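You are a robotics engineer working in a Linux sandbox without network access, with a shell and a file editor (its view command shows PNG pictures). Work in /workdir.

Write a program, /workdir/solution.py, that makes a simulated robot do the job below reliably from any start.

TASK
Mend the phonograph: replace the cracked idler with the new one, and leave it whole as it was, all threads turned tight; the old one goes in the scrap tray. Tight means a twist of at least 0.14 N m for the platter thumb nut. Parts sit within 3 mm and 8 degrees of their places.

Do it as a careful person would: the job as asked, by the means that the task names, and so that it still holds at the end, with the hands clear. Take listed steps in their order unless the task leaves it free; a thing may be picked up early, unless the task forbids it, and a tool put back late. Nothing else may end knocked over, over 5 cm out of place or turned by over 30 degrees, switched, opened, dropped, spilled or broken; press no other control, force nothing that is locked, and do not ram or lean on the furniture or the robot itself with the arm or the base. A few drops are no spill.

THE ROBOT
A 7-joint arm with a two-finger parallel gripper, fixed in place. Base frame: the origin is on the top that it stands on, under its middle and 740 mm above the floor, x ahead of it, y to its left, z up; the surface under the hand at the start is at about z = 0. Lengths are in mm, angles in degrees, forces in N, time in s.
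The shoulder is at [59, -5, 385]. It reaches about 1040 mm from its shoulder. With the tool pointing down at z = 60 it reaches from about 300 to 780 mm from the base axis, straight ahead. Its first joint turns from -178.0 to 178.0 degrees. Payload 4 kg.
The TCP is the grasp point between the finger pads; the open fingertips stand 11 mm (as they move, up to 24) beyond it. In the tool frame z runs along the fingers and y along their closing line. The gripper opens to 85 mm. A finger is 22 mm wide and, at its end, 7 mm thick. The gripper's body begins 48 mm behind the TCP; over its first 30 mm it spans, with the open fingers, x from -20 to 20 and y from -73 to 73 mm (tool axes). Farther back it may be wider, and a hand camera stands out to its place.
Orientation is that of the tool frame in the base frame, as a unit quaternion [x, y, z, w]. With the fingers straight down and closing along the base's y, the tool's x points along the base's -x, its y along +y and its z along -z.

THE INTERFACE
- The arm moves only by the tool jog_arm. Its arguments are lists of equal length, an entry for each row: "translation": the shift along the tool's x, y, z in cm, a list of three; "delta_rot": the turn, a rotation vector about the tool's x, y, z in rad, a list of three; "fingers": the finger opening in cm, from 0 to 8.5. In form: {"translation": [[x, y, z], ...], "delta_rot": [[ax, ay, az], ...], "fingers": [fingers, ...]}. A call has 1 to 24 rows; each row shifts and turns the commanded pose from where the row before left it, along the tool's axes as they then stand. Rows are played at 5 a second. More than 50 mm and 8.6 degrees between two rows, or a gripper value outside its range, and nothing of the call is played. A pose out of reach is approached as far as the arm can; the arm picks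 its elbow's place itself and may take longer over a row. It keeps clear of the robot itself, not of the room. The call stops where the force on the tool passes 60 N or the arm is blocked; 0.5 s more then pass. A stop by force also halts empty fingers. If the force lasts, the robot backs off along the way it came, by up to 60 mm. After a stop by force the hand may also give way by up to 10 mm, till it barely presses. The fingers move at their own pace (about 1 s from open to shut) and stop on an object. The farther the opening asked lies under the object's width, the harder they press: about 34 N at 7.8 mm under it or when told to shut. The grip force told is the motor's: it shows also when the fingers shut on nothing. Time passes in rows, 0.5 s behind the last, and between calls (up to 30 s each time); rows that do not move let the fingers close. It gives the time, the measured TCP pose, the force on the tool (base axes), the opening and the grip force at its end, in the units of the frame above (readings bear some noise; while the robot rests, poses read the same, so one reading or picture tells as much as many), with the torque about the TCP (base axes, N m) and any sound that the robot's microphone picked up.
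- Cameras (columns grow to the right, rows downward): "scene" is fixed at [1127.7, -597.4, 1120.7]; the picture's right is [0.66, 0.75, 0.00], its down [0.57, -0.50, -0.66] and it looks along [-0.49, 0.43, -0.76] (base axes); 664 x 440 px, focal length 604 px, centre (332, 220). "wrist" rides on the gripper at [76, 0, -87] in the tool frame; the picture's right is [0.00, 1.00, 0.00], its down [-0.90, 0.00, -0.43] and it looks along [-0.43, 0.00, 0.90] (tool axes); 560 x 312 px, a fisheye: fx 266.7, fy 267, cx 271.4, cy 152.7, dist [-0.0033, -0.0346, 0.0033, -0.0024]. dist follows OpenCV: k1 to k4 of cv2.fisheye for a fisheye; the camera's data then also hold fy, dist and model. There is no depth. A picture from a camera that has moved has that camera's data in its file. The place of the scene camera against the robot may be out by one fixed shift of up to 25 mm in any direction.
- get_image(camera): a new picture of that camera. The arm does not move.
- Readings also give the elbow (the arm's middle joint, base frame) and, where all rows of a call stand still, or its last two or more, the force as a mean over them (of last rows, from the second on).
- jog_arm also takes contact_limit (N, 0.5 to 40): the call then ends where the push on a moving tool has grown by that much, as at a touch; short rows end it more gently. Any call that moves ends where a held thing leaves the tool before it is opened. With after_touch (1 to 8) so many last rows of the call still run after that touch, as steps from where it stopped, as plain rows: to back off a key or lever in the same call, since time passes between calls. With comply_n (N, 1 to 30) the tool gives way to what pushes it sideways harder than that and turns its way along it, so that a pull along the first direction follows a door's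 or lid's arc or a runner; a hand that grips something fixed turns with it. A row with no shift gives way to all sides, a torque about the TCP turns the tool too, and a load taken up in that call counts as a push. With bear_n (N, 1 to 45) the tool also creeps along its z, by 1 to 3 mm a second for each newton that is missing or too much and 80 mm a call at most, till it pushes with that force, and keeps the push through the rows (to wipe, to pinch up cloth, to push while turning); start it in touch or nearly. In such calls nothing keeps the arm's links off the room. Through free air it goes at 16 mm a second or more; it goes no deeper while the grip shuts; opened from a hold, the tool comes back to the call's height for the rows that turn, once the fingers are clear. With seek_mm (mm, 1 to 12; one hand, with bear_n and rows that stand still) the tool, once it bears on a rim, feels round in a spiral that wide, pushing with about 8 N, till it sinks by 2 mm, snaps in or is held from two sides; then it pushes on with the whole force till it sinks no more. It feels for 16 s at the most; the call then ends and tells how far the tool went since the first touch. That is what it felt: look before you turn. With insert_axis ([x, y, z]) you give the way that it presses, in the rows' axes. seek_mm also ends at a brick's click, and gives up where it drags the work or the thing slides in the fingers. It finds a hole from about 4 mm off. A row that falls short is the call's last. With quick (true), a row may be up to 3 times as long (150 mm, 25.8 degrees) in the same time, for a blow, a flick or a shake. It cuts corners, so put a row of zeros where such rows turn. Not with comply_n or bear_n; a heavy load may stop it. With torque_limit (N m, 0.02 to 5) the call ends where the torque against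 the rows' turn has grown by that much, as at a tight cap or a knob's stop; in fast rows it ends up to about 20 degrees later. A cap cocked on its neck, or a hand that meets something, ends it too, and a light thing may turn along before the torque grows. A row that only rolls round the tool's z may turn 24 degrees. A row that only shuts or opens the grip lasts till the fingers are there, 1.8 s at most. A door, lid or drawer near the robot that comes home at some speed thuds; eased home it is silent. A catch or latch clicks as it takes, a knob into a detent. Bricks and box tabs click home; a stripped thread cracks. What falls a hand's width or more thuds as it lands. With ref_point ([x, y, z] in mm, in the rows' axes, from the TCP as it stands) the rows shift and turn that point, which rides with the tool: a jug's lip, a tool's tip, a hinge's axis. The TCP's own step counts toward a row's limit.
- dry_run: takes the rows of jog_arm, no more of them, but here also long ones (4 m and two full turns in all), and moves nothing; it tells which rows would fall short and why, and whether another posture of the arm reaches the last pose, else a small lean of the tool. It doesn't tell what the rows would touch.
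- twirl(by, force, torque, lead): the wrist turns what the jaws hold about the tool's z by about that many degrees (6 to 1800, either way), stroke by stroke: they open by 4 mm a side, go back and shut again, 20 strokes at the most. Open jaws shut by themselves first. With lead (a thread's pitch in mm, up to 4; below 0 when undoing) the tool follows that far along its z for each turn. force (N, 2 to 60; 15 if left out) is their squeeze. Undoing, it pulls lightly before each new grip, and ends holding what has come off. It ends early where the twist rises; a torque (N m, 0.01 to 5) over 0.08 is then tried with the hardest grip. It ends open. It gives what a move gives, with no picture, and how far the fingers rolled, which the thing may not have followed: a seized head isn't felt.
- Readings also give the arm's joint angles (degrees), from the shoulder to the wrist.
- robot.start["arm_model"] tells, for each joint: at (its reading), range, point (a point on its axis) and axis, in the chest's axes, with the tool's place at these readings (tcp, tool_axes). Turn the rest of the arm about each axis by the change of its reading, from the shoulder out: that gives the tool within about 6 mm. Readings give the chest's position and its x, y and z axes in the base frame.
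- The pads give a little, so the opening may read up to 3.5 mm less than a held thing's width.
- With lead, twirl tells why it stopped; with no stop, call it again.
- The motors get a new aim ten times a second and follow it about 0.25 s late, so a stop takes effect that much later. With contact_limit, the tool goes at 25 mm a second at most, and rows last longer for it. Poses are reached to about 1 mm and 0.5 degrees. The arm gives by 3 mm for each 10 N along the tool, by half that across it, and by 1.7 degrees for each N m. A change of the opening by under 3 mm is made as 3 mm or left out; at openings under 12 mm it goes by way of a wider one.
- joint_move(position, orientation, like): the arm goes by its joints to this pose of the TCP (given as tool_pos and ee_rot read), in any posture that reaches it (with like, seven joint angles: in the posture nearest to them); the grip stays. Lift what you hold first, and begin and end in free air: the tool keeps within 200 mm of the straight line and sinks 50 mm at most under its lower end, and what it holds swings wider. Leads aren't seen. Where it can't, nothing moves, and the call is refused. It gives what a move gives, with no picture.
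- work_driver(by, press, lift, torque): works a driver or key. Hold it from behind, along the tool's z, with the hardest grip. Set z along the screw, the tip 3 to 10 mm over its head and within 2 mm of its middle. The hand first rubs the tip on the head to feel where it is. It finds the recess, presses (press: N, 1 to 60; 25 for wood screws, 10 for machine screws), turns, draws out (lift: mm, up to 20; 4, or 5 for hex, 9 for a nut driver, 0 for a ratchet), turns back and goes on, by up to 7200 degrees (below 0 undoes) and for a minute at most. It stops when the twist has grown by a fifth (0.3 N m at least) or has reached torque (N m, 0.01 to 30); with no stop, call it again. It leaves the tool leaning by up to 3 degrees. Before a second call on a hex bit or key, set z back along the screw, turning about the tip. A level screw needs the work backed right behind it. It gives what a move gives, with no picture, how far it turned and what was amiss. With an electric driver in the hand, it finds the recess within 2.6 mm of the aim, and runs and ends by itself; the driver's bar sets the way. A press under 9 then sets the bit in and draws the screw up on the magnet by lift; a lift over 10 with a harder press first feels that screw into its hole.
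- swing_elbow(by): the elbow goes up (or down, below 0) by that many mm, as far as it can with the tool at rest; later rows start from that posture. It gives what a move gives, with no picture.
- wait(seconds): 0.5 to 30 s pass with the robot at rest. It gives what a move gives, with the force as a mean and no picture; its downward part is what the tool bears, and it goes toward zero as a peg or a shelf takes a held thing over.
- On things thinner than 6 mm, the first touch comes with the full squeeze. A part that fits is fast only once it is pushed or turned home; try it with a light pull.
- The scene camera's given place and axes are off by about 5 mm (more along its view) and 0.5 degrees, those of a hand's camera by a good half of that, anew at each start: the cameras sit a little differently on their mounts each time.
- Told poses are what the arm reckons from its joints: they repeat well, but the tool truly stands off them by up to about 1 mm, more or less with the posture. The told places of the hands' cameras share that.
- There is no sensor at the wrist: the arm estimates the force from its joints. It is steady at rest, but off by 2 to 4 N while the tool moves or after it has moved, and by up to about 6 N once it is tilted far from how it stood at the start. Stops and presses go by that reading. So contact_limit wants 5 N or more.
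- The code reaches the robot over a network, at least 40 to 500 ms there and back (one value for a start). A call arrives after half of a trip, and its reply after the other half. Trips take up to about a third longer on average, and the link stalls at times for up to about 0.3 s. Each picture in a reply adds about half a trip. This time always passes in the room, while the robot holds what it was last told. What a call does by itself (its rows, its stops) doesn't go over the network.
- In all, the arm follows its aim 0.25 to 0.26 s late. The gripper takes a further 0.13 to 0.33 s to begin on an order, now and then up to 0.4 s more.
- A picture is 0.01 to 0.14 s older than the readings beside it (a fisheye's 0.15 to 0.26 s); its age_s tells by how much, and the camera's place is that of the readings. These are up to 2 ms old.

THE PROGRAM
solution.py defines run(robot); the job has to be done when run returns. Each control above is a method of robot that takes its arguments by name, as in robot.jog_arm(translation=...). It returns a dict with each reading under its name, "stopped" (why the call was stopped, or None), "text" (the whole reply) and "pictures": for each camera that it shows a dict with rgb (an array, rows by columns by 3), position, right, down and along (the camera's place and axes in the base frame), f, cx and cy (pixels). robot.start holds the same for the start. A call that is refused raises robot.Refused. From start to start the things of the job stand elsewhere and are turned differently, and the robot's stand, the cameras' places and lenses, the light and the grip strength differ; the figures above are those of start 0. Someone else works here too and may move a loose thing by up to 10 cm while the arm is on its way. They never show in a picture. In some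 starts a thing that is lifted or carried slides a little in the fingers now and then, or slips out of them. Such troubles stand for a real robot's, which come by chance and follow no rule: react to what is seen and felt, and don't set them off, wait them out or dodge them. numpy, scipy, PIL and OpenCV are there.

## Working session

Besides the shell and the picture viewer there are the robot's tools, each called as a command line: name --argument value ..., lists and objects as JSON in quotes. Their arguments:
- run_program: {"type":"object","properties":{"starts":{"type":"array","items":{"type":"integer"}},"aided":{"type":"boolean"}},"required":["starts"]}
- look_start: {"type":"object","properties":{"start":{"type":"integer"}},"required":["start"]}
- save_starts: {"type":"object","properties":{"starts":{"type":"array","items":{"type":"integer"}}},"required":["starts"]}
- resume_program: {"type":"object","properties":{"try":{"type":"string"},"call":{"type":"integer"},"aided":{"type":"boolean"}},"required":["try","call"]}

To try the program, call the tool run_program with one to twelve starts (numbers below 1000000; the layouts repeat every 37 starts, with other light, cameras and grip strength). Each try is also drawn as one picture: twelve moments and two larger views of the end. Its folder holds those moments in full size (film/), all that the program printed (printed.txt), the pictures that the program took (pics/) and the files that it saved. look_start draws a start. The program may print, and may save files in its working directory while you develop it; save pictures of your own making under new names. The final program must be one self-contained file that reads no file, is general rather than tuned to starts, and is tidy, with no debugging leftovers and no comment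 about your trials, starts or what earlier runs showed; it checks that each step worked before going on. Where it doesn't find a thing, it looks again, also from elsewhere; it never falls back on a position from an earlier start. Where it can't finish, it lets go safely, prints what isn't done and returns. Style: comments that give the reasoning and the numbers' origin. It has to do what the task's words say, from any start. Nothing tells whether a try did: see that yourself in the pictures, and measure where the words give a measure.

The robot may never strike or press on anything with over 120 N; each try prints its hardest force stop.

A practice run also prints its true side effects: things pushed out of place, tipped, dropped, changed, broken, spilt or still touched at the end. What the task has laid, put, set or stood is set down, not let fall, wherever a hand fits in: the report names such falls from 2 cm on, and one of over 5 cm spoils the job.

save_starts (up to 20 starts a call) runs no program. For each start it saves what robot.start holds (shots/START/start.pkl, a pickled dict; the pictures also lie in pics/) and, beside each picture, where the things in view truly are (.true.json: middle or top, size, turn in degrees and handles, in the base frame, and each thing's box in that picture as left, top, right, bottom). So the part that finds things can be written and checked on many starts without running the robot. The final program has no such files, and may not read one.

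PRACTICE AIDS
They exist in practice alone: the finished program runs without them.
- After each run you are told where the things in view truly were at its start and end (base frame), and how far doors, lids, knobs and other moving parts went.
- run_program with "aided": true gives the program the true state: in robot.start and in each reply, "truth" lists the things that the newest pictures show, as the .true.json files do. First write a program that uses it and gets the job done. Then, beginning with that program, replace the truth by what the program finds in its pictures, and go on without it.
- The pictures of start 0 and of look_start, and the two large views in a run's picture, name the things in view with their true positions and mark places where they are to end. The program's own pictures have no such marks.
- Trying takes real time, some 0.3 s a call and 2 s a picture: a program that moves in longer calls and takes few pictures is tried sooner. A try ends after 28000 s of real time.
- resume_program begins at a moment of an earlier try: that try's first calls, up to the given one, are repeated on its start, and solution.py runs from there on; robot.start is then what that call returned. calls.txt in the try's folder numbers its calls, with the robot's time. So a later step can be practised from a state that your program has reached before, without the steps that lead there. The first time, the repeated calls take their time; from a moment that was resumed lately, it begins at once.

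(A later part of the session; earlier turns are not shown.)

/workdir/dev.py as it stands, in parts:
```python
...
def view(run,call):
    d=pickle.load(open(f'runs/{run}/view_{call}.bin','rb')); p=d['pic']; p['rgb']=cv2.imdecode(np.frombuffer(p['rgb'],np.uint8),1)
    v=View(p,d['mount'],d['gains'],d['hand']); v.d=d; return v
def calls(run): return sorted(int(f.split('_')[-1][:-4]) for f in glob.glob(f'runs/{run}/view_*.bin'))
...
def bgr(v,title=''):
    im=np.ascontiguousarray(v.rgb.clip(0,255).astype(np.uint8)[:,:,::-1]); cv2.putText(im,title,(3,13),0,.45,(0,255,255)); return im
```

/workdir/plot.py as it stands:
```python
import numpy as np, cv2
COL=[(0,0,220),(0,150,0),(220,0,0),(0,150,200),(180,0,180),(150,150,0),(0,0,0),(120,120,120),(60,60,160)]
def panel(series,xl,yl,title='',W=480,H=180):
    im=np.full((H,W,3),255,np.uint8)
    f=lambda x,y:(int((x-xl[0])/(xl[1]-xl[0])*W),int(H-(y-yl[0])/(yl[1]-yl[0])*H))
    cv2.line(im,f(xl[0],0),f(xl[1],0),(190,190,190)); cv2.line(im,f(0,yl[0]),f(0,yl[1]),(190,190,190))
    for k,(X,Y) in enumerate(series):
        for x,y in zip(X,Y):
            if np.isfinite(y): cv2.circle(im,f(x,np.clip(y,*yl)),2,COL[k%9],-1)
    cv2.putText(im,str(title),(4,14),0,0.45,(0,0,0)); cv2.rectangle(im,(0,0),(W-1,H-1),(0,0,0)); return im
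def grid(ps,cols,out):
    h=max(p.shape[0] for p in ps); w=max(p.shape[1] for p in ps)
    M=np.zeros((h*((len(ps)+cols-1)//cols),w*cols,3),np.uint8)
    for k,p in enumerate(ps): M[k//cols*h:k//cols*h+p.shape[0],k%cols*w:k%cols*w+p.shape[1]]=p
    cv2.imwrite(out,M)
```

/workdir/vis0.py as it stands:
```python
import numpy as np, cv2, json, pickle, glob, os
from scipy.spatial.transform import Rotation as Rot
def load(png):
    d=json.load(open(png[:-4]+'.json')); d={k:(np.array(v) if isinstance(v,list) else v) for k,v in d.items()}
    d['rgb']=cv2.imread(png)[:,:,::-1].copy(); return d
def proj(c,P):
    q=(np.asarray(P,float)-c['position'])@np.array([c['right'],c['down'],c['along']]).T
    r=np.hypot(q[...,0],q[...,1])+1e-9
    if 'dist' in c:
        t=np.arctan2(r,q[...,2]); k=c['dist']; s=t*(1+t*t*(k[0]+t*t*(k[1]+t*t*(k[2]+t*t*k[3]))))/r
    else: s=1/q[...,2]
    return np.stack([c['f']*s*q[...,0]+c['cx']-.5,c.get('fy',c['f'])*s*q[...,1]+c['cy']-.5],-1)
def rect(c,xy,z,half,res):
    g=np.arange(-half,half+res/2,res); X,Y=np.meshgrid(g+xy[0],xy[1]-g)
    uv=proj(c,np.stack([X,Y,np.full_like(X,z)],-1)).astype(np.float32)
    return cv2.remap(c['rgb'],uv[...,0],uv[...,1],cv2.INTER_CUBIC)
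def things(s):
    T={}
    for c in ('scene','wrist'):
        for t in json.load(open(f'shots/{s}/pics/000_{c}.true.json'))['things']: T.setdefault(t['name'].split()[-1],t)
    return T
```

```bash
cd /workdir && sed -n 1,420p src/e_job.py
```

```text
# ------------------------------------------------------- looking and handling

HOVER = 55.0    # from this far back the camera sees a part clear of the fingers
PITCHES = (0, 4, -4, 8, -8, 12, -12, 16, -16, 20, 25, 30, 35, 40, 45)
# The hand as balls (x, y, z in the tool frame; radius): links, camera, wrist.
HAND = ((0, 55, -35, 20), (0, -55, -35, 20), (75, 0, -85, 55), (0, 0, -150, 55))
SWEEP = 140.0   # all of these stay within this radius of the tool's axis


@dataclass
class Hold:
    part: Thing
    pitch: float
    offset: np.ndarray          # the part's foot in the tool frame
    seen: np.ndarray = None     # the same as the camera saw it when the fingers had shut

    @classmethod
    def plan(cls, part, pitch):
        """A leaning finger's lower corner keeps the height of a straight one's end, and
        the tool's axis crosses the part's 4 mm over its top: the pads then cover most."""
        tilt = np.radians(abs(pitch))
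        crossing = part.height + 4
        from_tips = (crossing - part.tips - 11 * np.sin(tilt)) / np.cos(tilt)
        return cls(part, pitch, np.array([0, 0, tip_reach(part.width) - from_tips])
                   - crossing * tool_frame(0, pitch)[2])

    def tcp(self, foot, heading):
        return foot - tool_frame(heading, self.pitch) @ self.offset


class Handler:
    """Finds things, picks them up, carries them and sets them down."""

    def __init__(self, robot):
        self.robot = robot
        self.arm = Arm(robot)
        eye = View(robot.start["pictures"]["wrist"])
        self.eye_place = (eye.told_position - self.arm.pos) @ self.arm.frame
        self.eye_axes = eye.told_axes @ self.arm.frame
        self.mount, self.gains = np.zeros(6), np.ones(3)
        self.places = {}        # where each thing's foot was last seen or set
        self.room = None
        self.stations = []      # points from which the hand camera sees the whole table
        self.hold = None

    # ---- looking

    def look(self):
        """A picture of the hand camera.  The hand's pose is taken from the camera's,
        which is read after the arm has settled."""
        view = View(self.robot.get_image(camera="wrist")["pictures"]["wrist"], self.mount, self.gains)
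        frame = view.told_axes.T @ self.eye_axes
        view.hand = (view.told_position - frame @ self.eye_place, frame, self.arm.width)
        keep(self, view)  # DEV
        return view

    def look_round(self, point, rolls=(-144, -72, 0, 72, 144)):
        """Pictures at several rolls of the hand: each shows a band along the closing line."""
        arm, views = self.arm, []
        if arm.wrist_roll() * rolls[0] < 0:
            rolls = rolls[::-1]
        for roll in rolls:
            arm.move(point, arm.outward(point) + roll, rest=2)
            views.append(self.look())
        return views

    def station(self, place, z=380.0):
        """A point over a place, or as near as the arm gets at that height, which clears
        the 265 mm leaflet."""
        arm = self.arm
        reach = np.clip(np.linalg.norm((place - arm.shoulder)[:2]), 340, 600)
        return at(arm.shoulder[:2] + reach * unit(arm.outward(place)), z)

    def best(self, views, thing, near=None, within=1000):
        """Where a thing scores best in these views, or None."""
        near = at(self.arm.shoulder, 0) if near is None else near
        allowed = self.room.on_table if self.room and thing is not DECK and near[2] < 10 else None
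        score, foot = max((spot(v, thing, near, within, allowed) for v in views), key=lambda hit: hit[0])
        log("best", thing.name, score, foot)  # DEV
        return foot if score > 0.62 else None

    def search(self, thing):
        """Look for a thing on the table: round its last place, then from the stations."""
        arm, room = self.arm, self.room
        last = self.places.pop(thing, None)
        tries = [(point, None, 1000) for point in self.stations]
        if last is not None:
            # From 230 mm up the cap is still 14 pixels wide.
            reach = room.distance(arm.shoulder)
            free = (room.clearance(DECK.height) > SWEEP) & (reach > 320) & (reach < 700)
            nearest = room.points[free][room.distance(last)[free].argmin()]
            tries.insert(0, (at(nearest, 230), at(last, 0), 300))
        for point, near, within in tries:
            self.travel(point, arm.outward(point) + arm.wrist_roll())
            foot = self.best(self.look_round(point), thing, near, within)
            if foot is not None:
                self.places[thing] = foot
                return
        raise Trouble(f"the {thing.name} is not to be seen")

    def hover(self, part, foot, heading, pitch):
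        """Go where the open fingers point at a part, and look."""
        self.open(part.width + 16)
        self.travel(Hold.plan(part, pitch).tcp(foot, heading) - HOVER * tool_frame(heading, pitch)[:, 2],
                    heading, pitch)
        return self.look()

    def measure(self, view, thing, near):
        """A thing's place by its rims (None: not there), and whether the view was
        straight enough and the fit good enough to work by it."""
        foot, share = fit_rims(view, thing.rims, near)
        if share < 0.8:
            found = self.best([view], thing, near, 110)
            if found is None:
                return None, False
            foot, share = fit_rims(view, thing.rims, found)
        log("measure", thing.name, foot, share, "last", near, "tcp", self.arm.pos, self.arm.reply["joint angles"])  # DEV
        return foot, share > 0.55 and np.linalg.norm(foot - near) < 8

    def locate(self, part, pitch=None):
        """Hover over a part on the table and measure its place; returns the stance."""
        for _ in range(5):
            if part not in self.places:
                self.search(part)
            last = self.places[part]
            stance = self.stance(part, last, pitch)
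            foot, sure = self.measure(self.hover(part, last, *stance), part, last)
            if foot is None:
                self.search(part)
                continue
            self.places[part] = foot
            if sure:
                return stance
        raise Trouble(f"the {part.name} cannot be made out")

    # ---- planning

    def stance(self, part, foot, pitch=None, headings=None):
        """The heading and pitch that reach a part with the most room for the hand."""
        arm, room = self.arm, self.room
        outward = arm.outward(foot)
        span = part.width / 2 + 12
        balls = np.array([(0, span, 15, 10), (0, -span, 15, 10), *HAND], float)
        levels = (0, room.LOW, DECK.height)
        clearances = [room.clearance(level, part) for level in levels]
        options = []
        for heading in outward + np.arange(-135, 136, 15) if headings is None else headings:
            for lean in PITCHES if pitch is None else [pitch]:
                tcp = Hold.plan(part, lean).tcp(foot, heading)
                if all(arm.reaches(tcp + [0, 0, up], heading, lean) for up in (0, 80)):
                    cost = abs(wrap(heading - outward)) + 15 * abs(lean)
                    for centre, radius in zip(tcp + balls[:, :3] @ tool_frame(heading, lean).T, balls[:, 3]):
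                        # A ball minds only what is higher than its underside.
                        level = max(0, np.searchsorted(levels, centre[2] - radius) - 1)
                        cost += 8 * max(0, radius + 20 - room.read(clearances[level], centre))
                    options.append((cost, heading, lean))
                    break
        if not options:
            raise OutOfReach(f"the {part.name} is out of reach")
        return min(options)[1:]

    def parking(self, part, near, pitches):
        """Bare table near a place, with room for the hand, in reach at these pitches."""
        arm, room = self.arm, self.room
        free = room.clearance(0, part)
        cost = (room.distance(near) + 5 * np.maximum(part.radius + 65 - free, 0)
                + 2 * np.maximum(SWEEP + 10 - room.clearance(DECK.height), 0))
        reach = room.distance(arm.shoulder)
        usable = (free > part.radius + 15) & (reach > 275) & (reach < 780)
        if part is NUT:
            # The platter is hardest to find room for, so its place is kept free.
            cost += 5 * np.maximum(PLATTER.radius + 80 - room.distance(self.parking(PLATTER, near, [0])), 0)
        for foot in room.points[usable][np.argsort(cost[usable])]:
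            poses = [(Hold.plan(part, p).tcp(foot, heading), heading, p)
                     for p in pitches for heading in [arm.outward(foot) + 135 * (p < 0)]]
            if all(arm.reaches(tcp + [0, 0, up], *rest) for tcp, *rest in poses for up in (0, 130)):
                return foot
        raise Trouble(f"there is no room for the {part.name}")

    def route(self, start, goal):
        """A way with one bend, off tall things and within the arm's ring of reach."""
        room, shoulder = self.room, self.arm.shoulder[:2]
        bends = grid((start + goal) / 2, 240, 20, 0).reshape(-1, 1, 3)[..., :2]
        shares = np.linspace(0, 1, 40)[:, None]
        ways = np.concatenate([start + shares * (bends - start), bends + shares * (goal - bends)], 1)
        reach = np.linalg.norm(ways - shoulder, axis=-1)
        ends = reach[0, [0, -1]]
        tight = (np.maximum(SWEEP - room.read(room.clearance(DECK.height), ways), 0) / 40) ** 2
        beyond = np.maximum(min(275, *ends) - reach, 0) + np.maximum(reach - max(680, *ends), 0)
        steps = np.linalg.norm(np.diff(ways, axis=1), axis=-1)
        cost = (steps * (1 + tight + beyond)[:, 1:]).sum(1) + 0.01 * np.ptp(steps, axis=1)
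        return ways[cost.argmin()]

    # ---- moving

    def open(self, opening):
        if self.arm.fingers != opening:
            self.arm.set_fingers(opening)

    def travel(self, goal, heading, pitch=0.0):
        """Go to a pose over the table, no higher than what lies on the way demands."""
        arm, room, hold = self.arm, self.room, self.hold
        path = [goal]
        if np.linalg.norm((goal - arm.aim)[:2]) > 25:
            way = self.route(arm.aim[:2], goal[:2])
            heights = room.heights(hold and hold.part)
            heights[heights == room.TALL] = 0
            # The fingers or their load pass 20 mm over things, with 30 mm to spare
            # sideways; the links and the camera are wider, but ride higher.
            radius, drop = (hold.part.radius, hold.offset[2]) if hold else (30, 24)
            need = np.max([room.read(ndimage.maximum_filter(heights, int(2 * r / room.STEP) + 1), way) + up
                           for r, up in ((radius + 30, drop + 20), (85, 30), (SWEEP, -20))], axis=0)
            if max(arm.aim[2], goal[2]) > room.TALL:
                need[room.read(room.clearance(DECK.height), way) < 85] = room.TALL + 10
            need = np.minimum(np.maximum.accumulate(need), np.maximum.accumulate(need[::-1])[::-1])
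            path = [*np.c_[way, np.maximum(need, np.linspace(arm.aim[2], goal[2], len(way)))], goal]
        arm.move(path, heading, pitch, step=20 if hold else 30, rest=2)

    def rise(self, by, **options):
        self.arm.move(self.arm.aim + [0, 0, by], **options)

    # ---- holding

    def held_foot(self):
        return self.arm.pos + self.arm.frame @ self.hold.offset

    def holds(self, part):
        return abs(self.arm.width - part.width) < 2.5

    def check_hold(self):
        if not self.holds(self.hold.part):
            raise Trouble(f"the {self.hold.part.name} slipped out of the fingers")

    def seen_in_hand(self):
        view = self.look()
        tcp, frame, _ = view.hand
        foot, share = fit_rims(view, self.hold.part.rims, tcp + frame @ self.hold.offset)
        return (foot - tcp) @ frame, share

    def check_slide(self):
        """A part that stays put reads the same within 1 mm; a tilt spoils the fit."""
        seen, share = self.seen_in_hand()
        log("in hand", seen - self.hold.seen, share)  # DEV
        if share < 0.55 or np.linalg.norm((seen - self.hold.seen)[:2]) > 1.3:
            raise Trouble(f"the {self.hold.part.name} slid in the fingers")

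    def reach_down(self, part, heading, pitch):
        """From the hover, put the open fingers round the part just measured."""
        if not self.arm.follow(Hold.plan(part, pitch).tcp(self.places[part], heading), step=5, contact_limit=8):
            raise Trouble(f"the fingers met something on their way to the {part.name}")

    def close_on(self, part, heading, pitch):
        arm = self.arm
        self.reach_down(part, heading, pitch)
        arm.set_fingers(0)
        log("grip", part.name, arm.pos, arm.width, arm.force, arm.reply["grip_force"])  # DEV
        if not self.holds(part):
            raise Trouble(f"the fingers missed the {part.name}")
        # Closing centres the part between the pads, or the hand on the part.
        arm.resync()
        self.hold = Hold(part, pitch, arm.frame.T @ (self.places[part] - arm.pos) * [1, 0, 1])
        self.hold.seen = self.seen_in_hand()[0]

    def carry(self, foot, heading):
        self.travel(self.hold.tcp(foot, heading), heading, self.hold.pitch)
        self.check_hold()

    def lower(self, z, limit=6):
        """Let the held part down till it touches or its foot is at z; returns its height."""
        arm = self.arm
        arm.follow(arm.aim + [0, 0, z - self.held_foot()[2]], step=2.5, contact_limit=limit)
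        log("lower", self.hold.part.name, self.held_foot(), arm.force, arm.width, arm.reply["stopped"])  # DEV
        self.check_hold()
        return self.held_foot()[2]

    def let_go(self, z, spare=16):
        """Leave the held part where it is, resting at height z."""
        part = self.hold.part
        self.places[part] = at(self.held_foot(), z)
        self.hold = None
        self.open(part.width + spare)
        self.rise(HOVER)

    def park(self, *pitches):
        """Set the held part on the table, where it can be taken at these pitches too."""
        part, pitch = self.hold.part, self.hold.pitch
        near, before = self.held_foot(), 0
        for _ in range(3):
            foot = self.parking(part, near, (pitch, *pitches))
            self.carry(foot + [0, 0, 25], self.stance(part, foot, pitch)[0])
            touch = self.lower(-5)
            # An early touch is something in the way, unless it comes at the same
            # height elsewhere: then the part hangs lower in the fingers.
            if touch < 8 or abs(touch - before) < 3:
                return self.let_go(0)
            before = touch
            self.room.block(foot, part.radius)
            self.rise(25)
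        raise Trouble(f"no free place takes the {part.name}")

    def pick(self, part, pitch=None):
        """Pick a part off the table; with `pitch`, so that it is upright at that pitch."""
        try:
            stance = self.locate(part, pitch)
        except OutOfReach:
            if pitch is None:
                raise
            # Too far out for that pitch: take it as the arm can, and set it nearer.
            self.pick(part)
            self.park(pitch)
            stance = self.locate(part, pitch)
        self.close_on(part, *stance)
        self.rise(25, step=10)
        self.check_hold()


# -------------------------------------------------------------------- the job

STROKE = 280.0  # degrees of the nut for each grip; the last joint has 350
THREAD = 6.0    # the nut runs six turns of 1 mm from where its thread catches
TIGHT = 0.14    # N m, from the task


class Job(Handler):
    def __init__(self, robot):
        super().__init__(robot)
        self.spindle = self.stud = self.stud_stance = None

    def survey(self):
        """Find the phonograph, calibrate the hand camera on it, and map the table."""
        arm = self.arm
        self.room = None
        deck = self.best([View(self.robot.start["pictures"]["scene"])], DECK)
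        arm.move(at(arm.pos, max(arm.pos[2], 380)))
        if deck is None:
            deck = self.best(self.look_round(arm.aim), DECK)
        if deck is None:
            raise Trouble("the phonograph is not to be seen")
        over = self.station(deck)
        arm.move(over, split_frame(arm.frame)[0] + wrap(arm.outward(over) - arm.outward(arm.pos)))
        arm.unfold(over, arm.outward(over) - 90)
        views = self.look_round(over)
        deck = self.best(views, DECK, deck, 200)
        if deck is None:
            raise Trouble("the phonograph is not to be seen from above")
        self.gains = np.median([g for g in (grey_gains(v, deck) for v in views) if np.isfinite(g).all()], 0)
        self.mount, deck, _ = calibrate(views, deck)
        close = (self.look_round(at(deck, 230), (-120, 0, 120))
                 + self.look_round(at(deck, 170), (-90, 0, 90)))
        self.mount, self.spindle, share = calibrate(views + close, deck)
        log("calibrated", self.mount[:3], np.degrees(self.mount[3:]), self.spindle, share, self.gains)  # DEV
        if share < 0.7:
            raise Trouble("the platter's outline does not fit")
        for view in views:
            view.gains = self.gains
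        for thing in (DECK, PLATTER, NUT):
            self.places[thing] = self.seat(thing)

        # The table runs on beyond what this station shows: look again from its other end.
        room = Room(views, self.places)
        reach = room.distance(arm.shoulder)
        ends = (650, 900) if room.read(reach, self.spindle) < 500 else (200, 450)
        other = self.station(room.points[(room.fixed == 0) & (reach > ends[0]) & (reach < ends[1])].mean(0))
        arm.move(at(arm.aim, 310))
        views += self.look_round(other)
        self.stations = [over, other]
        for thing in (TRAY, NEW_IDLER):
            foot = self.best(views, thing)
            if foot is not None:
                self.places[thing] = foot
            self.room = Room(views, self.places)
        dump_room(self)  # DEV

    # ---- parts on their pins

    def seat(self, part):
        return at(self.spindle if part in (DECK, PLATTER, NUT) else self.stud, SEAT[part])

    def seated(self, part):
        return part in self.places and self.places[part][2] > Room.LOW

    def seat_stance(self, part):
        return (self.arm.outward(self.spindle), 0) if part in (PLATTER, NUT) else self.stud_stance

    def sight_seat(self, part):
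        """Hover over a part's seat and measure its pin anew on the wheel that is on it."""
        wheel = DECK if part in (PLATTER, NUT) else OLD_IDLER if self.seated(OLD_IDLER) else NEW_IDLER
        near = self.seat(wheel)
        for _ in range(3):
            foot, sure = self.measure(self.hover(part, at(near, SEAT[part]), *self.seat_stance(part)), wheel, near)
            if sure:
                setattr(self, "spindle" if wheel is DECK else "stud", foot[:2])
                return
            near = near if foot is None else foot
        raise Trouble(f"the seat of the {part.name} cannot be made out")

    def strain(self, way, done):
        """Pull (1) or push (-1) along a pin till `done` or 48 N.  The arm bends aside
        under such a load, by 0.15 mm for each newton; that is taken out step by step."""
        arm = self.arm
        rest, z = arm.force, arm.pos[2]
        for _ in range(30):
            load = arm.force - rest
            if abs(load[2]) > 48:
                break
            arm.follow(arm.aim + at(0.15 * load, 1.5 * way))
            log("strain", arm.pos, arm.force, arm.width)  # DEV
            if done(arm.pos[2] - z):
                return True
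        return False

    def feel_top(self, xy, z, heading, pitch):
        """Touch a top expected at z with the shut fingertips; returns its height."""
        arm = self.arm
        self.open(0)
        tips = tip_reach(0) * tool_frame(heading, pitch)[:, 2]
        arm.move(at(xy, z + 12) - tips, heading, pitch, rest=1)
        arm.follow(arm.aim - [0, 0, 17], step=2, contact_limit=6)
```

```bash
cd /workdir && sed -n 420,900p src/e_job.py; cat src/z_dev.py build.py dev.py
```

```text
        arm.follow(arm.aim - [0, 0, 17], step=2, contact_limit=6)
        log("top", arm.pos + tips, arm.force, arm.reply["stopped"])  # DEV
        return (arm.pos + tips)[2]

    def take_off(self, part):
        """Take a part off its pin."""
        self.sight_seat(part)
        self.places[part] = self.seat(part)
        if part is NUT:
            self.unscrew()
        else:
            self.close_on(part, *self.seat_stance(part))
        if part is CAP and not self.strain(1, lambda moved: moved > 3):
            raise Trouble("the cap does not come off")
        self.lift_clear()

    def lift_clear(self):
        """Straight up till the held part's foot is 12 mm over the top of its pin."""
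        part = self.hold.part
        self.rise(max(SEAT[part] + ON_TOP[part] + 12 - self.held_foot()[2], 0), step=5)
        self.check_hold()

    def put_on(self, part, rest, play, roll=0):
        """Fetch a part and slide it over its pin till its foot is `rest` over the seat."""
        arm = self.arm
        if self.seated(part):
            self.clear_away(part)
        heading, pitch = self.seat_stance(part)
        heading += roll
        self.pick(part, pitch)
        seat = self.seat(part)
        self.carry(seat + [0, 0, ON_TOP[part] + 8], heading)
        # The bare steel cap does not stand out against the idler; its snap tells later.
        if part is not CAP:
            self.check_slide()
        mark("fit " + part.name, self)  # DEV
        arm.move(self.hold.tcp(seat + [0, 0, ON_TOP[part] + 5], heading), rest=1)
        goal = seat[2] + rest
        # Where it stops short, circle with about 5 N on it, wider each time.
        for radius in (0.7, 1.4, 2.2, 3.0, None):
            z = self.lower(goal - 3, 8)
            if z < goal + play:
                return
            if radius:
                circle = [at(seat[:2] + radius * unit(a), z - 1.7) for a in range(0, 405, 45)]
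                arm.follow([self.hold.tcp(p, heading) for p in circle], step=0.6)
        raise Trouble(f"the {part.name} does not go on")

    # ---- the thumb nut

    def stroke(self, turn, height):
        """Take the nut afresh at that height over its seat and turn it by that many
        degrees, anticlockwise if positive."""
        arm = self.arm
        self.open(NUT.width + 10)
        arm.roll_to(-turn / 2)
        heading = arm.outward(self.spindle) - turn / 2
        arm.move(Hold.plan(NUT, 0).tcp(self.seat(NUT) + [0, 0, height], heading), heading)
        arm.set_fingers(0)
        if not self.holds(NUT):
            raise Trouble("the fingers missed the thumb nut")
        arm.roll_to(turn / 2)
        log("stroke", arm.pos, arm.force, arm.twist, arm.width, arm.reply["grip_force"], arm.reply["time_s"])  # DEV

    def comes_away(self):
        """Try the nut with a light pull.  The arm's own give is under 3 mm at that."""
        arm = self.arm
        low, before = arm.aim, arm.pos[2]
        arm.follow(low + [0, 0, 12], step=1.5, contact_limit=7)
        if arm.pos[2] - before > 7:
            return True
        arm.move(low)
        return False

    def unscrew(self):
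        self.reach_down(NUT, *self.seat_stance(NUT))
        for count in range(1, 15):
            self.stroke(STROKE, min(count * STROKE / 360, THREAD))
            if self.comes_away():
                self.hold = Hold.plan(NUT, 0)
                return
        raise Trouble("the thumb nut does not come off")

    def twist_held(self):
        """The twist that the nut stands while the fingers slip round it.  The reading
        ripples by 0.15 N m every 23 degrees of roll, so it is averaged over two ripples
        and set against the same rolls with open fingers."""
        arm, means = self.arm, []
        for opening in (NUT.width + 10, 0):
            self.open(NUT.width + 10)
            arm.roll_to(28)
            self.open(opening)
            readings = []
            for roll in np.linspace(23, -19.2, 12):
                arm.roll_to(roll)
                readings.append(arm.twist)
            means.append(np.mean(readings))
            log("twists", np.array(readings))  # DEV
        log("twist held", means[1] - means[0])  # DEV
        return means[1] - means[0]

    # ---- the steps; each may be begun again after a trouble

    def clear_away(self, part):
        if self.seated(part):
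            self.take_off(part)
            self.park()
        self.locate(part)

    def find_stud(self):
        point = at(self.spindle, 200)
        self.travel(point, self.arm.outward(point))
        foot = self.best(self.look_round(point, (-45, 45)), OLD_IDLER, at(self.spindle, SEAT[OLD_IDLER]), 85)
        if foot is None:
            raise Trouble("the cracked idler is not to be seen")
        self.stud = foot[:2]
        self.places[OLD_IDLER], self.places[CAP] = self.seat(OLD_IDLER), self.seat(CAP)
        # The fingers close across the line to the spindle, clear of it and of the motor's shaft.
        inward = bearing(self.spindle - self.stud) + 10
        self.stud_stance = self.stance(OLD_IDLER, foot, headings=(inward, inward + 180))
        log("stud", self.stud, self.stud_stance)  # DEV

    def scrapped(self):
        """Its middle can lie 25 to 43 mm from the tray's, by the direction."""
        return (TRAY in self.places and OLD_IDLER in self.places
                and np.linalg.norm((self.places[OLD_IDLER] - self.places[TRAY])[:2]) < 45)

    def scrap_old_idler(self):
        if TRAY not in self.places:
            self.search(TRAY)
        if self.scrapped():
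            return
        if self.seated(OLD_IDLER):
            self.take_off(OLD_IDLER)
        else:
            self.pick(OLD_IDLER)
        for _ in range(3):
            tray = self.places[TRAY]
            heading, pitch = self.stance(OLD_IDLER, at(tray, 4))
            # A lean of 16 degrees leaves the idler's middle 6 mm to settle.
            if abs(pitch - self.hold.pitch) > 16:
                self.park(pitch)
                self.pick(OLD_IDLER, pitch)
            self.hold.pitch = pitch
            # From a little way back the held idler does not hide the tray.
            self.carry(at(tray[:2] - 35 * unit(heading), 100), heading)
            self.places[TRAY] = self.sight_tray()
            if np.linalg.norm(self.places[TRAY] - tray) < 20:
                break
        self.carry(at(self.places[TRAY], 32), heading)
        # The tray's floor is 4 mm over the table, its rim 22.
        if not 1.5 < self.lower(-2) < 16:
            raise Trouble("the cracked idler does not meet the tray's floor")
        self.let_go(0, spare=9)
        self.rise(50, rest=2)
        self.places[TRAY] = self.sight_tray()
        if not self.scrapped():
            raise Trouble("the cracked idler is not in the tray")

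    def sight_tray(self):
        foot = self.best([self.look()], TRAY, self.places[TRAY], 130)
        if foot is None:
            del self.places[TRAY]
            raise Trouble("the scrap tray has gone from its place")
        return foot

    def fit_new_idler(self):
        # Off centre it hangs 11 mm high, far more than it can have slid unseen.
        self.put_on(NEW_IDLER, rest=0, play=5)
        self.let_go(SEAT[NEW_IDLER])
        stud = self.stud
        self.sight_seat(NEW_IDLER)
        # Seen at a slant, an idler that sits high seems shifted by half its height.
        if np.linalg.norm(self.stud - stud) > 3:
            self.stud = stud
            raise Trouble("the new idler is not down on its stud")

    def fit_cap(self):
        arm = self.arm
        self.put_on(CAP, rest=1.5, play=3)
        self.let_go(SEAT[CAP])
        # The fingertips press it home: the pads alone hold only some 20 N along them.
        top = SEAT[CAP] + CAP.height
        loose = self.feel_top(self.stud, top, *self.stud_stance)
        over = arm.aim + [0, 0, 6]
        snapped = self.strain(-1, lambda moved: "snap" in arm.reply["text"])
        arm.move(over)
        home = self.feel_top(self.stud, top, *self.stud_stance)
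        self.rise(HOVER)
        self.look()  # DEV
        if not snapped or home > top + 3:
            raise Trouble("the cap does not snap home")

    def fit_platter(self):
        # Off centre it jams 14 mm high or more.
        self.put_on(PLATTER, rest=0, play=7)
        self.let_go(SEAT[PLATTER])
        self.sight_seat(NUT)

    def start_nut(self):
        arm = self.arm
        self.put_on(NUT, rest=THREAD + 0.5, play=2.5, roll=STROKE / 2 - 5)
        self.rise(-1)
        arm.roll_to(-STROKE / 2)
        if self.comes_away():
            raise Trouble("the thumb nut's thread does not catch")
        self.places[NUT], self.hold = self.seat(NUT), None
        self.open(NUT.width + 10)

    def tighten_nut(self):
        """Run the nut down till the fingers slip on it, at about 0.25 N m."""
        arm = self.arm
        height = THREAD - STROKE / 360
        for _ in range(12):
            height -= STROKE / 360
            self.stroke(-STROKE, max(height, 0))
            if height < 0 and self.twist_held() > TIGHT:
                break
        else:
            raise Trouble("the thumb nut does not get tight")
        self.open(NUT.width + 10)
        self.rise(25)
        top = SEAT[NUT] + NUT.height
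        felt = self.feel_top(self.spindle, top, split_frame(arm.frame)[0], 0)
        self.rise(HOVER)
        if felt > top + 2:
            raise Trouble("the thumb nut is tight before it is down")

    # ---- troubles

    def free_hand(self):
        """After a trouble: set down what is still held, or find what was lost."""
        arm, hold = self.arm, self.hold
        arm.resync()
        if hold and self.holds(hold.part):
            self.rise(25, step=5) if self.held_foot()[2] < 50 else self.lift_clear()
            return self.park()
        foot = hold and self.held_foot()
        self.hold = None
        self.open(min(arm.width + 16, OPEN))
        self.rise(np.clip(200 - arm.aim[2], 0, HOVER))
        if hold:
            self.places[hold.part] = at(foot, 0)
            try:
                self.search(hold.part)
            except Trouble:
                # Not on the table: lost right over its pin, it has slid back onto it.
                if np.linalg.norm((foot - self.seat(hold.part))[:2]) > 10:
                    raise
                self.places[hold.part] = self.seat(hold.part)

    def perform(self, step):
        for attempt in range(7):
            try:
                if attempt:
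                    self.free_hand()
                step()
                return True
            except Trouble as trouble:
                print("Trouble:", trouble)
                log("TROUBLE", trouble); mark("trouble", self); self.look()  # DEV
        return False

    def withdraw(self):
        """Leave the hand empty, open and well over everything."""
        for _ in range(3):
            try:
                if self.hold:
                    self.free_hand()
                self.open(min(self.arm.width + 16, OPEN))
                self.rise(np.clip(250 - self.arm.aim[2], 0, 120))
                return self.open(OPEN)
            except Trouble as trouble:
                print("Trouble:", trouble)


def run(robot):
    job = Job(robot)
    steps = [("look over the table", job.survey),
             ("take off the thumb nut", lambda: job.clear_away(NUT)),
             ("take off the platter", lambda: job.clear_away(PLATTER)),
             ("find the cracked idler", job.find_stud),
             ("take off the cap", lambda: job.clear_away(CAP)),
             ("scrap the cracked idler", job.scrap_old_idler),
             ("fit the new idler", job.fit_new_idler),
             ("fit the cap", job.fit_cap),
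             ("fit the platter", job.fit_platter),
             ("start the thumb nut", job.start_nut),
             ("tighten the thumb nut", job.tighten_nut)]
    while steps:
        mark(steps[0][0], job)  # DEV
        if not job.perform(steps[0][1]):
            break
        steps.pop(0)
    job.withdraw()
    job.look()  # DEV
    print("Not done: " + ", ".join(name for name, _ in steps) if steps else "The phonograph is mended.")


import pickle, time, traceback, warnings
warnings.simplefilter("ignore")
CALLS = [0]; TRUTH = [None]
class Spy:
    def __init__(self, robot): self.r = robot; self.start = robot.start; self.Refused = robot.Refused
    def __getattr__(self, name):
        def call(**kw):
            CALLS[0] += 1
            reply = getattr(self.r, name)(**kw)
            t = reply.get("text", "")
            if "heard" in t: log("HEARD", name, t[t.index("heard"):][:40].replace("\n", " "))
            if reply.get("stopped") and "contact_limit" not in kw and name != "twirl": log("STOPPED", name, reply["stopped"])
            TRUTH[:] = [reply.get("truth")]
            if name == "get_image" and "truth" in reply:
                log("   truth", [(x["name"].split()[-2:], x.get("centre", x.get("top")), x.get("tilt")) for x in reply["truth"] if "deck" not in x["name"] and "leaflet" not in x["name"]])
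            return reply
        return call
def log(*a):
    f = lambda x: str(np.round(np.asarray(x, float), 2).tolist()) if isinstance(x, (np.ndarray, float, np.floating)) else str(x)
    with open("log.txt", "a") as o: o.write(f"{CALLS[0]:3d} " + " ".join(map(f, a)) + "\n")
def mark(name, job):
    log("==", name, "t=", job.arm.reply["time_s"])
    d = {k: v for k, v in job.__dict__.items() if k not in ("robot", "arm", "room", "places", "hold")}
    d["places"] = {t.name: p for t, p in job.places.items()}
    d["hold"] = job.hold and (job.hold.part.name, job.hold.pitch, job.hold.offset, job.hold.seen)
    d["fixed"] = job.room and job.room.fixed.astype(np.int16); d["top"] = job.room and job.room.top
    d["arm"] = {k: v for k, v in job.arm.__dict__.items() if k not in ("robot", "reply")}
    d["arm"]["reply"] = {k: v for k, v in job.arm.reply.items() if k != "pictures"}
    import zlib
    open(f"state_{CALLS[0]}.bin", "wb").write(zlib.compress(pickle.dumps(d)))
def restore(robot, blob, calls):
    import zlib, base64
    d = pickle.loads(zlib.decompress(base64.b64decode(blob))); CALLS[0] = calls
    T = {t.name: t for t in globals().values() if isinstance(t, Thing)}
    job = Job.__new__(Job); job.__dict__.update(d); job.robot = robot
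    job.arm = Arm.__new__(Arm); job.arm.__dict__.update(d["arm"]); job.arm.robot = robot
    job.places = {T[n]: p for n, p in d["places"].items()}
    job.hold = d["hold"] and Hold(T[d["hold"][0]], *d["hold"][1:])
    job.room = Room.__new__(Room); job.room.places = job.places; job.room.fixed = d["fixed"].astype(float); job.room.top = d.get("top", job.room.fixed < 100)
    job.room.points = grid((400, 0), 900, Room.STEP, 0)
    return job
def keep(job, view):
    open(f"view_{CALLS[0]}.bin", "wb").write(pickle.dumps(dict(pic={k: (cv2.imencode(".png", np.asarray(v, np.uint8))[1].tobytes() if k == "rgb" else v) for k, v in view.lens.items()}, mount=job.mount, gains=job.gains, hand=view.hand, truth=TRUTH[0], hold=job.hold and (job.hold.part.name, job.hold.pitch, job.hold.offset), places={t.name: p for t, p in job.places.items()})))
def dump_room(job):
    H = job.room.heights(); cv2.imwrite("room.png", cv2.applyColorMap((np.sqrt(H / 300) * 255).astype(np.uint8), cv2.COLORMAP_JET)[::-1, ::-1])
_run = run
def run(robot):
    try: _run(Spy(robot))
    except Exception: log(traceback.format_exc()); print("EXC", traceback.format_exc()[-300:])
import sys,re,base64
# build.py final | dev [extra python text] | resume run call file
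src=''.join(open(f'src/{n}.py').read() for n in ('a_head','b_arm','c_view','d_find','e_job'))
mode=sys.argv[1]
if mode=='final':
    src=''.join(l for l in src.splitlines(True) if not l.rstrip().endswith('# DEV'))
else:
    src+=open('src/z_dev.py').read()
    if mode=='dev': src+='\n'+'\n'.join(sys.argv[2:])+'\n'
    else:
        blob=base64.b64encode(open(f'runs/{sys.argv[2]}/state_{sys.argv[3]}.bin','rb').read()).decode()
        src+='\n'+open(sys.argv[4]).read()+f'\ndef _run(robot): experiment(restore(robot,"{blob}",{sys.argv[3]}))\n'
open('solution.py','w').write(src); compile(src,'solution.py','exec')
import sys,glob,json,warnings,os; warnings.simplefilter('ignore')
exec(''.join(open(f'src/{n}.py').read() for n in ('a_head','b_arm','c_view','d_find')))
from vis0 import load,things
from plot import grid as mont, panel
STARTS=[0,1,3,5,9,10,11,18,19,27,29,31]
def pics(s): return [load(f) for f in sorted(glob.glob(f'runs/015_start{s}/pics/*wrist.png'))[1:]]
def ring(c,r,z,n=90):
    a=np.linspace(0,2*np.pi,n,endpoint=False); N=np.c_[np.cos(a),np.sin(a),0*a]
    return at(c,z)+r*N,N
CAM=np.array([[0,1,0],[-.9012,0,-.4334],[-.4334,0,.9012]])
def hand_of(p,opening):
    A=np.array([p['right'],p['down'],p['along']]); F=A.T@CAM   # tool axes as columns
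    return (np.array(p['position'])-F@[76.5,0,-87],F,opening)
def show_rims(v,rims,foot,half=30,res=0.2,z=None,title=''):
    z=foot[2]+rims[0].height if z is None else z
    P=grid(foot,half,res,z); im=np.nan_to_num(v.colours(P)).clip(0,255).astype(np.uint8)[:,:,::-1].copy()
    for r in rims:
        N,t=r.edges(v,foot,2.0)
        for n,o in zip(N,t):
            for rr,col in ((r.radius,(0,255,0)),(r.radius+o,(255,0,255))):
                if not np.isfinite(rr): continue
                p=foot+[0,0,r.height]+n*rr; p=v.position+(p-v.position)*(z-v.position[2])/(p[2]-v.position[2])
                cv2.circle(im,(int((p[1]-foot[1]+half)/res),int((p[0]-foot[0]+half)/res)),1,col,-1)
    cv2.putText(im,title,(3,13),0,.4,(0,255,255)); return im
import pickle
def view(run,call):
    d=pickle.load(open(f'runs/{run}/view_{call}.bin','rb')); p=d['pic']; p['rgb']=cv2.imdecode(np.frombuffer(p['rgb'],np.uint8),1)
    v=View(p,d['mount'],d['gains'],d['hand']); v.d=d; return v
def calls(run): return sorted(int(f.split('_')[-1][:-4]) for f in glob.glob(f'runs/{run}/view_*.bin'))
def true(v,name):
    for x in v.d['truth'] or []:
        if x['name'].endswith(name) and 'centre' in x: return np.array(x['centre']),x.get('tilt')
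def bgr(v,title=''):
    im=np.ascontiguousarray(v.rgb.clip(0,255).astype(np.uint8)[:,:,::-1]); cv2.putText(im,title,(3,13),0,.45,(0,255,255)); return im
```

View /workdir/start0/pics/000_scene.png

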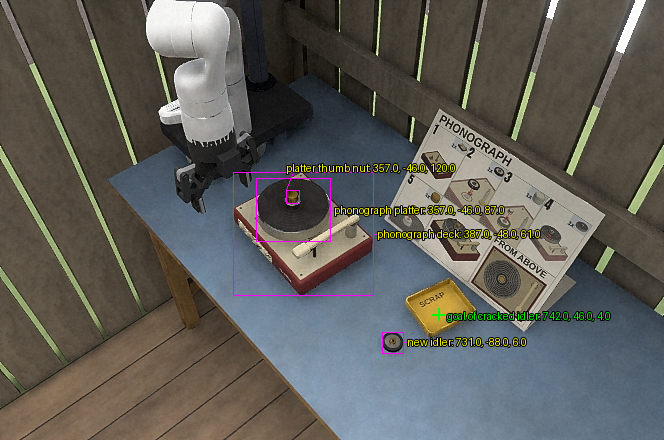

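```bash
cd /workdir && ls runs/021_start10 | grep -v -E "view_|state_" ; sed -n 250,262p runs/021_start10/calls.txt | cut -c1-300; sed -n 320,326p runs/021_start10/calls.txt | cut -c1-300; grep -n "STOPPED" runs/021_start10/log.txt; grep -E "^25[0-9]|^27[0-9]" runs/021_start10/log.txt | cut -c1-420
```

```text
calls.txt
film
film.png
log.txt
pics
printed.txt
solution.py
250 541.4 s jog_arm
251 545.2 s jog_arm
252 545.6 s get_image
253 549.2 s jog_arm
254 551.6 s jog_arm
255 552.0 s get_image
256 553.9 s jog_arm
257 558.3 s jog_arm
258 558.7 s get_image
259 560.6 s jog_arm
260 561.8 s jog_arm
261 563.3 s jog_arm
262 568.3 s jog_arm
320 683.5 s jog_arm
321 683.9 s get_image
322 687.9 s jog_arm
323 688.3 s get_image
324 690.3 s jog_arm
325 691.4 s jog_arm
326 693.9 s jog_arm
41:257 STOPPED jog_arm stopped in row 18: the held thing left the tool; the commanded pose is now the measured one
80:322 STOPPED jog_arm stopped in row 7: the arm was blocked (forearm on something outside); the commanded pose is now the measured one
252    truth [(['new', 'idler'], [790.0, -19.0, 69.0], 0), (['phonograph', 'platter'], [520.0, -114.0, 24.0], 0), (['idler', 'cap'], [791.0, -19.0, 81.0], 0), (['thumb', 'nut'], [536.0, 115.0, 9.0], 0), (['cracked', 'idler'], [398.0, 37.0, 10.0], 0), (['scrap', 'tray'], [402.0, 23.0, 4.0], None), (['scrap', 'tray'], [402.0, 23.0, 11.0], 0)]
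252 measure platter [520.19, -115.33, 0.0] 1.0 last [520.16, -115.28, 0.0] tcp [519.8, -115.2, 113.2] [-27.0, 47.3, -20.5, 100.2, 26.0, 37.3, -22.6]
254 grip platter [520.3, -115.4, 57.8] 37.7 [-0.2, -1.6, 1.0] 30.8
255    truth [(['new', 'idler'], [790.0, -19.0, 69.0], 0), (['phonograph', 'platter'], [520.0, -115.0, 24.0], 0), (['idler', 'cap'], [791.0, -19.0, 81.0], 0), (['thumb', 'nut'], [536.0, 115.0, 9.0], 0), (['cracked', 'idler'], [398.0, 37.0, 10.0], 0), (['scrap', 'tray'], [402.0, 23.0, 4.0], None), (['scrap', 'tray'], [402.0, 23.0, 11.0], 0)]
257 STOPPED jog_arm stopped in row 18: the held thing left the tool; the commanded pose is now the measured one
257 TROUBLE a move fell short: stopped in row 18: the held thing left the tool; the commanded pose is now the measured one
257 == trouble t= 558.3
258    truth [(['new', 'idler'], [790.0, -19.0, 69.0], 0), (['phonograph', 'platter'], [669.0, -69.0, 94.0], 20), (['idler', 'cap'], [791.0, -19.0, 81.0], 0), (['thumb', 'nut'], [536.0, 115.0, 9.0], 0), (['cracked', 'idler'], [398.0, 37.0, 10.0], 0), (['scrap', 'tray'], [402.0, 23.0, 4.0], None), (['scrap', 'tray'], [402.0, 23.0, 11.0], 0)]
271    truth [(['new', 'idler'], [790.0, -19.0, 69.0], 0), (['phonograph', 'platter'], [669.0, -69.0, 94.0], 20), (['idler', 'cap'], [791.0, -19.0, 81.0], 0), (['thumb', 'nut'], [536.0, 115.0, 9.0], 0), (['cracked', 'idler'], [398.0, 37.0, 10.0], 0), (['scrap', 'tray'], [402.0, 23.0, 4.0], None), (['scrap', 'tray'], [402.0, 23.0, 11.0], 0)]
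271 best platter 0.64 [422.71, 36.42, 0.0]
274    truth [(['new', 'idler'], [790.0, -19.0, 69.0], 0), (['phonograph', 'platter'], [669.0, -69.0, 94.0], 20), (['idler', 'cap'], [791.0, -19.0, 81.0], 0), (['thumb', 'nut'], [536.0, 115.0, 9.0], 0), (['cracked', 'idler'], [398.0, 37.0, 10.0], 0), (['scrap', 'tray'], [402.0, 23.0, 4.0], None), (['scrap', 'tray'], [402.0, 23.0, 11.0], 0)]
274 best platter 0.49 [414.71, -7.58, 0.0]
277    truth [(['new', 'idler'], [790.0, -19.0, 69.0], 0), (['phonograph', 'platter'], [669.0, -69.0, 94.0], 20), (['idler', 'cap'], [791.0, -19.0, 81.0], 0), (['thumb', 'nut'], [536.0, 115.0, 9.0], 0), (['cracked', 'idler'], [398.0, 37.0, 10.0], 0), (['scrap', 'tray'], [402.0, 23.0, 4.0], None), (['scrap', 'tray'], [402.0, 23.0, 11.0], 0)]
279    truth [(['new', 'idler'], [790.0, -19.0, 69.0], 0), (['phonograph', 'platter'], [669.0, -69.0, 94.0], 20), (['idler', 'cap'], [791.0, -19.0, 81.0], 0), (['thumb', 'nut'], [536.0, 115.0, 9.0], 0), (['cracked', 'idler'], [398.0, 37.0, 10.0], 0), (['scrap', 'tray'], [402.0, 23.0, 4.0], None), (['scrap', 'tray'], [402.0, 23.0, 11.0], 0)]
```

```bash
cd /workdir && python -c "
from dev import *
r='021_start10'
ims=[bgr(view(r,c),str(c)) for c in (255,258,263,265,267,269,321,323) if c in calls(r)]
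print(calls(r)[:40])
mont(ims,2,'v/a.png')
"; ls runs/021_start10/film
```

```text
[198, 201, 203, 205, 207, 209, 212, 214, 216, 218, 220, 222, 225, 249, 252, 255, 258, 263, 265, 267, 269, 271, 274, 277, 279, 281, 283, 285, 288, 290, 292, 294, 296, 299, 301, 303, 305, 307, 308, 313]
00_435s.png
01_486s.png
02_541s.png
03_602s.png
04_672s.png
05_745s.png
06_827s.png
07_919s.png
08_1020s.png
09_1131s.png
10_1258s.png
11_1354s.png
```

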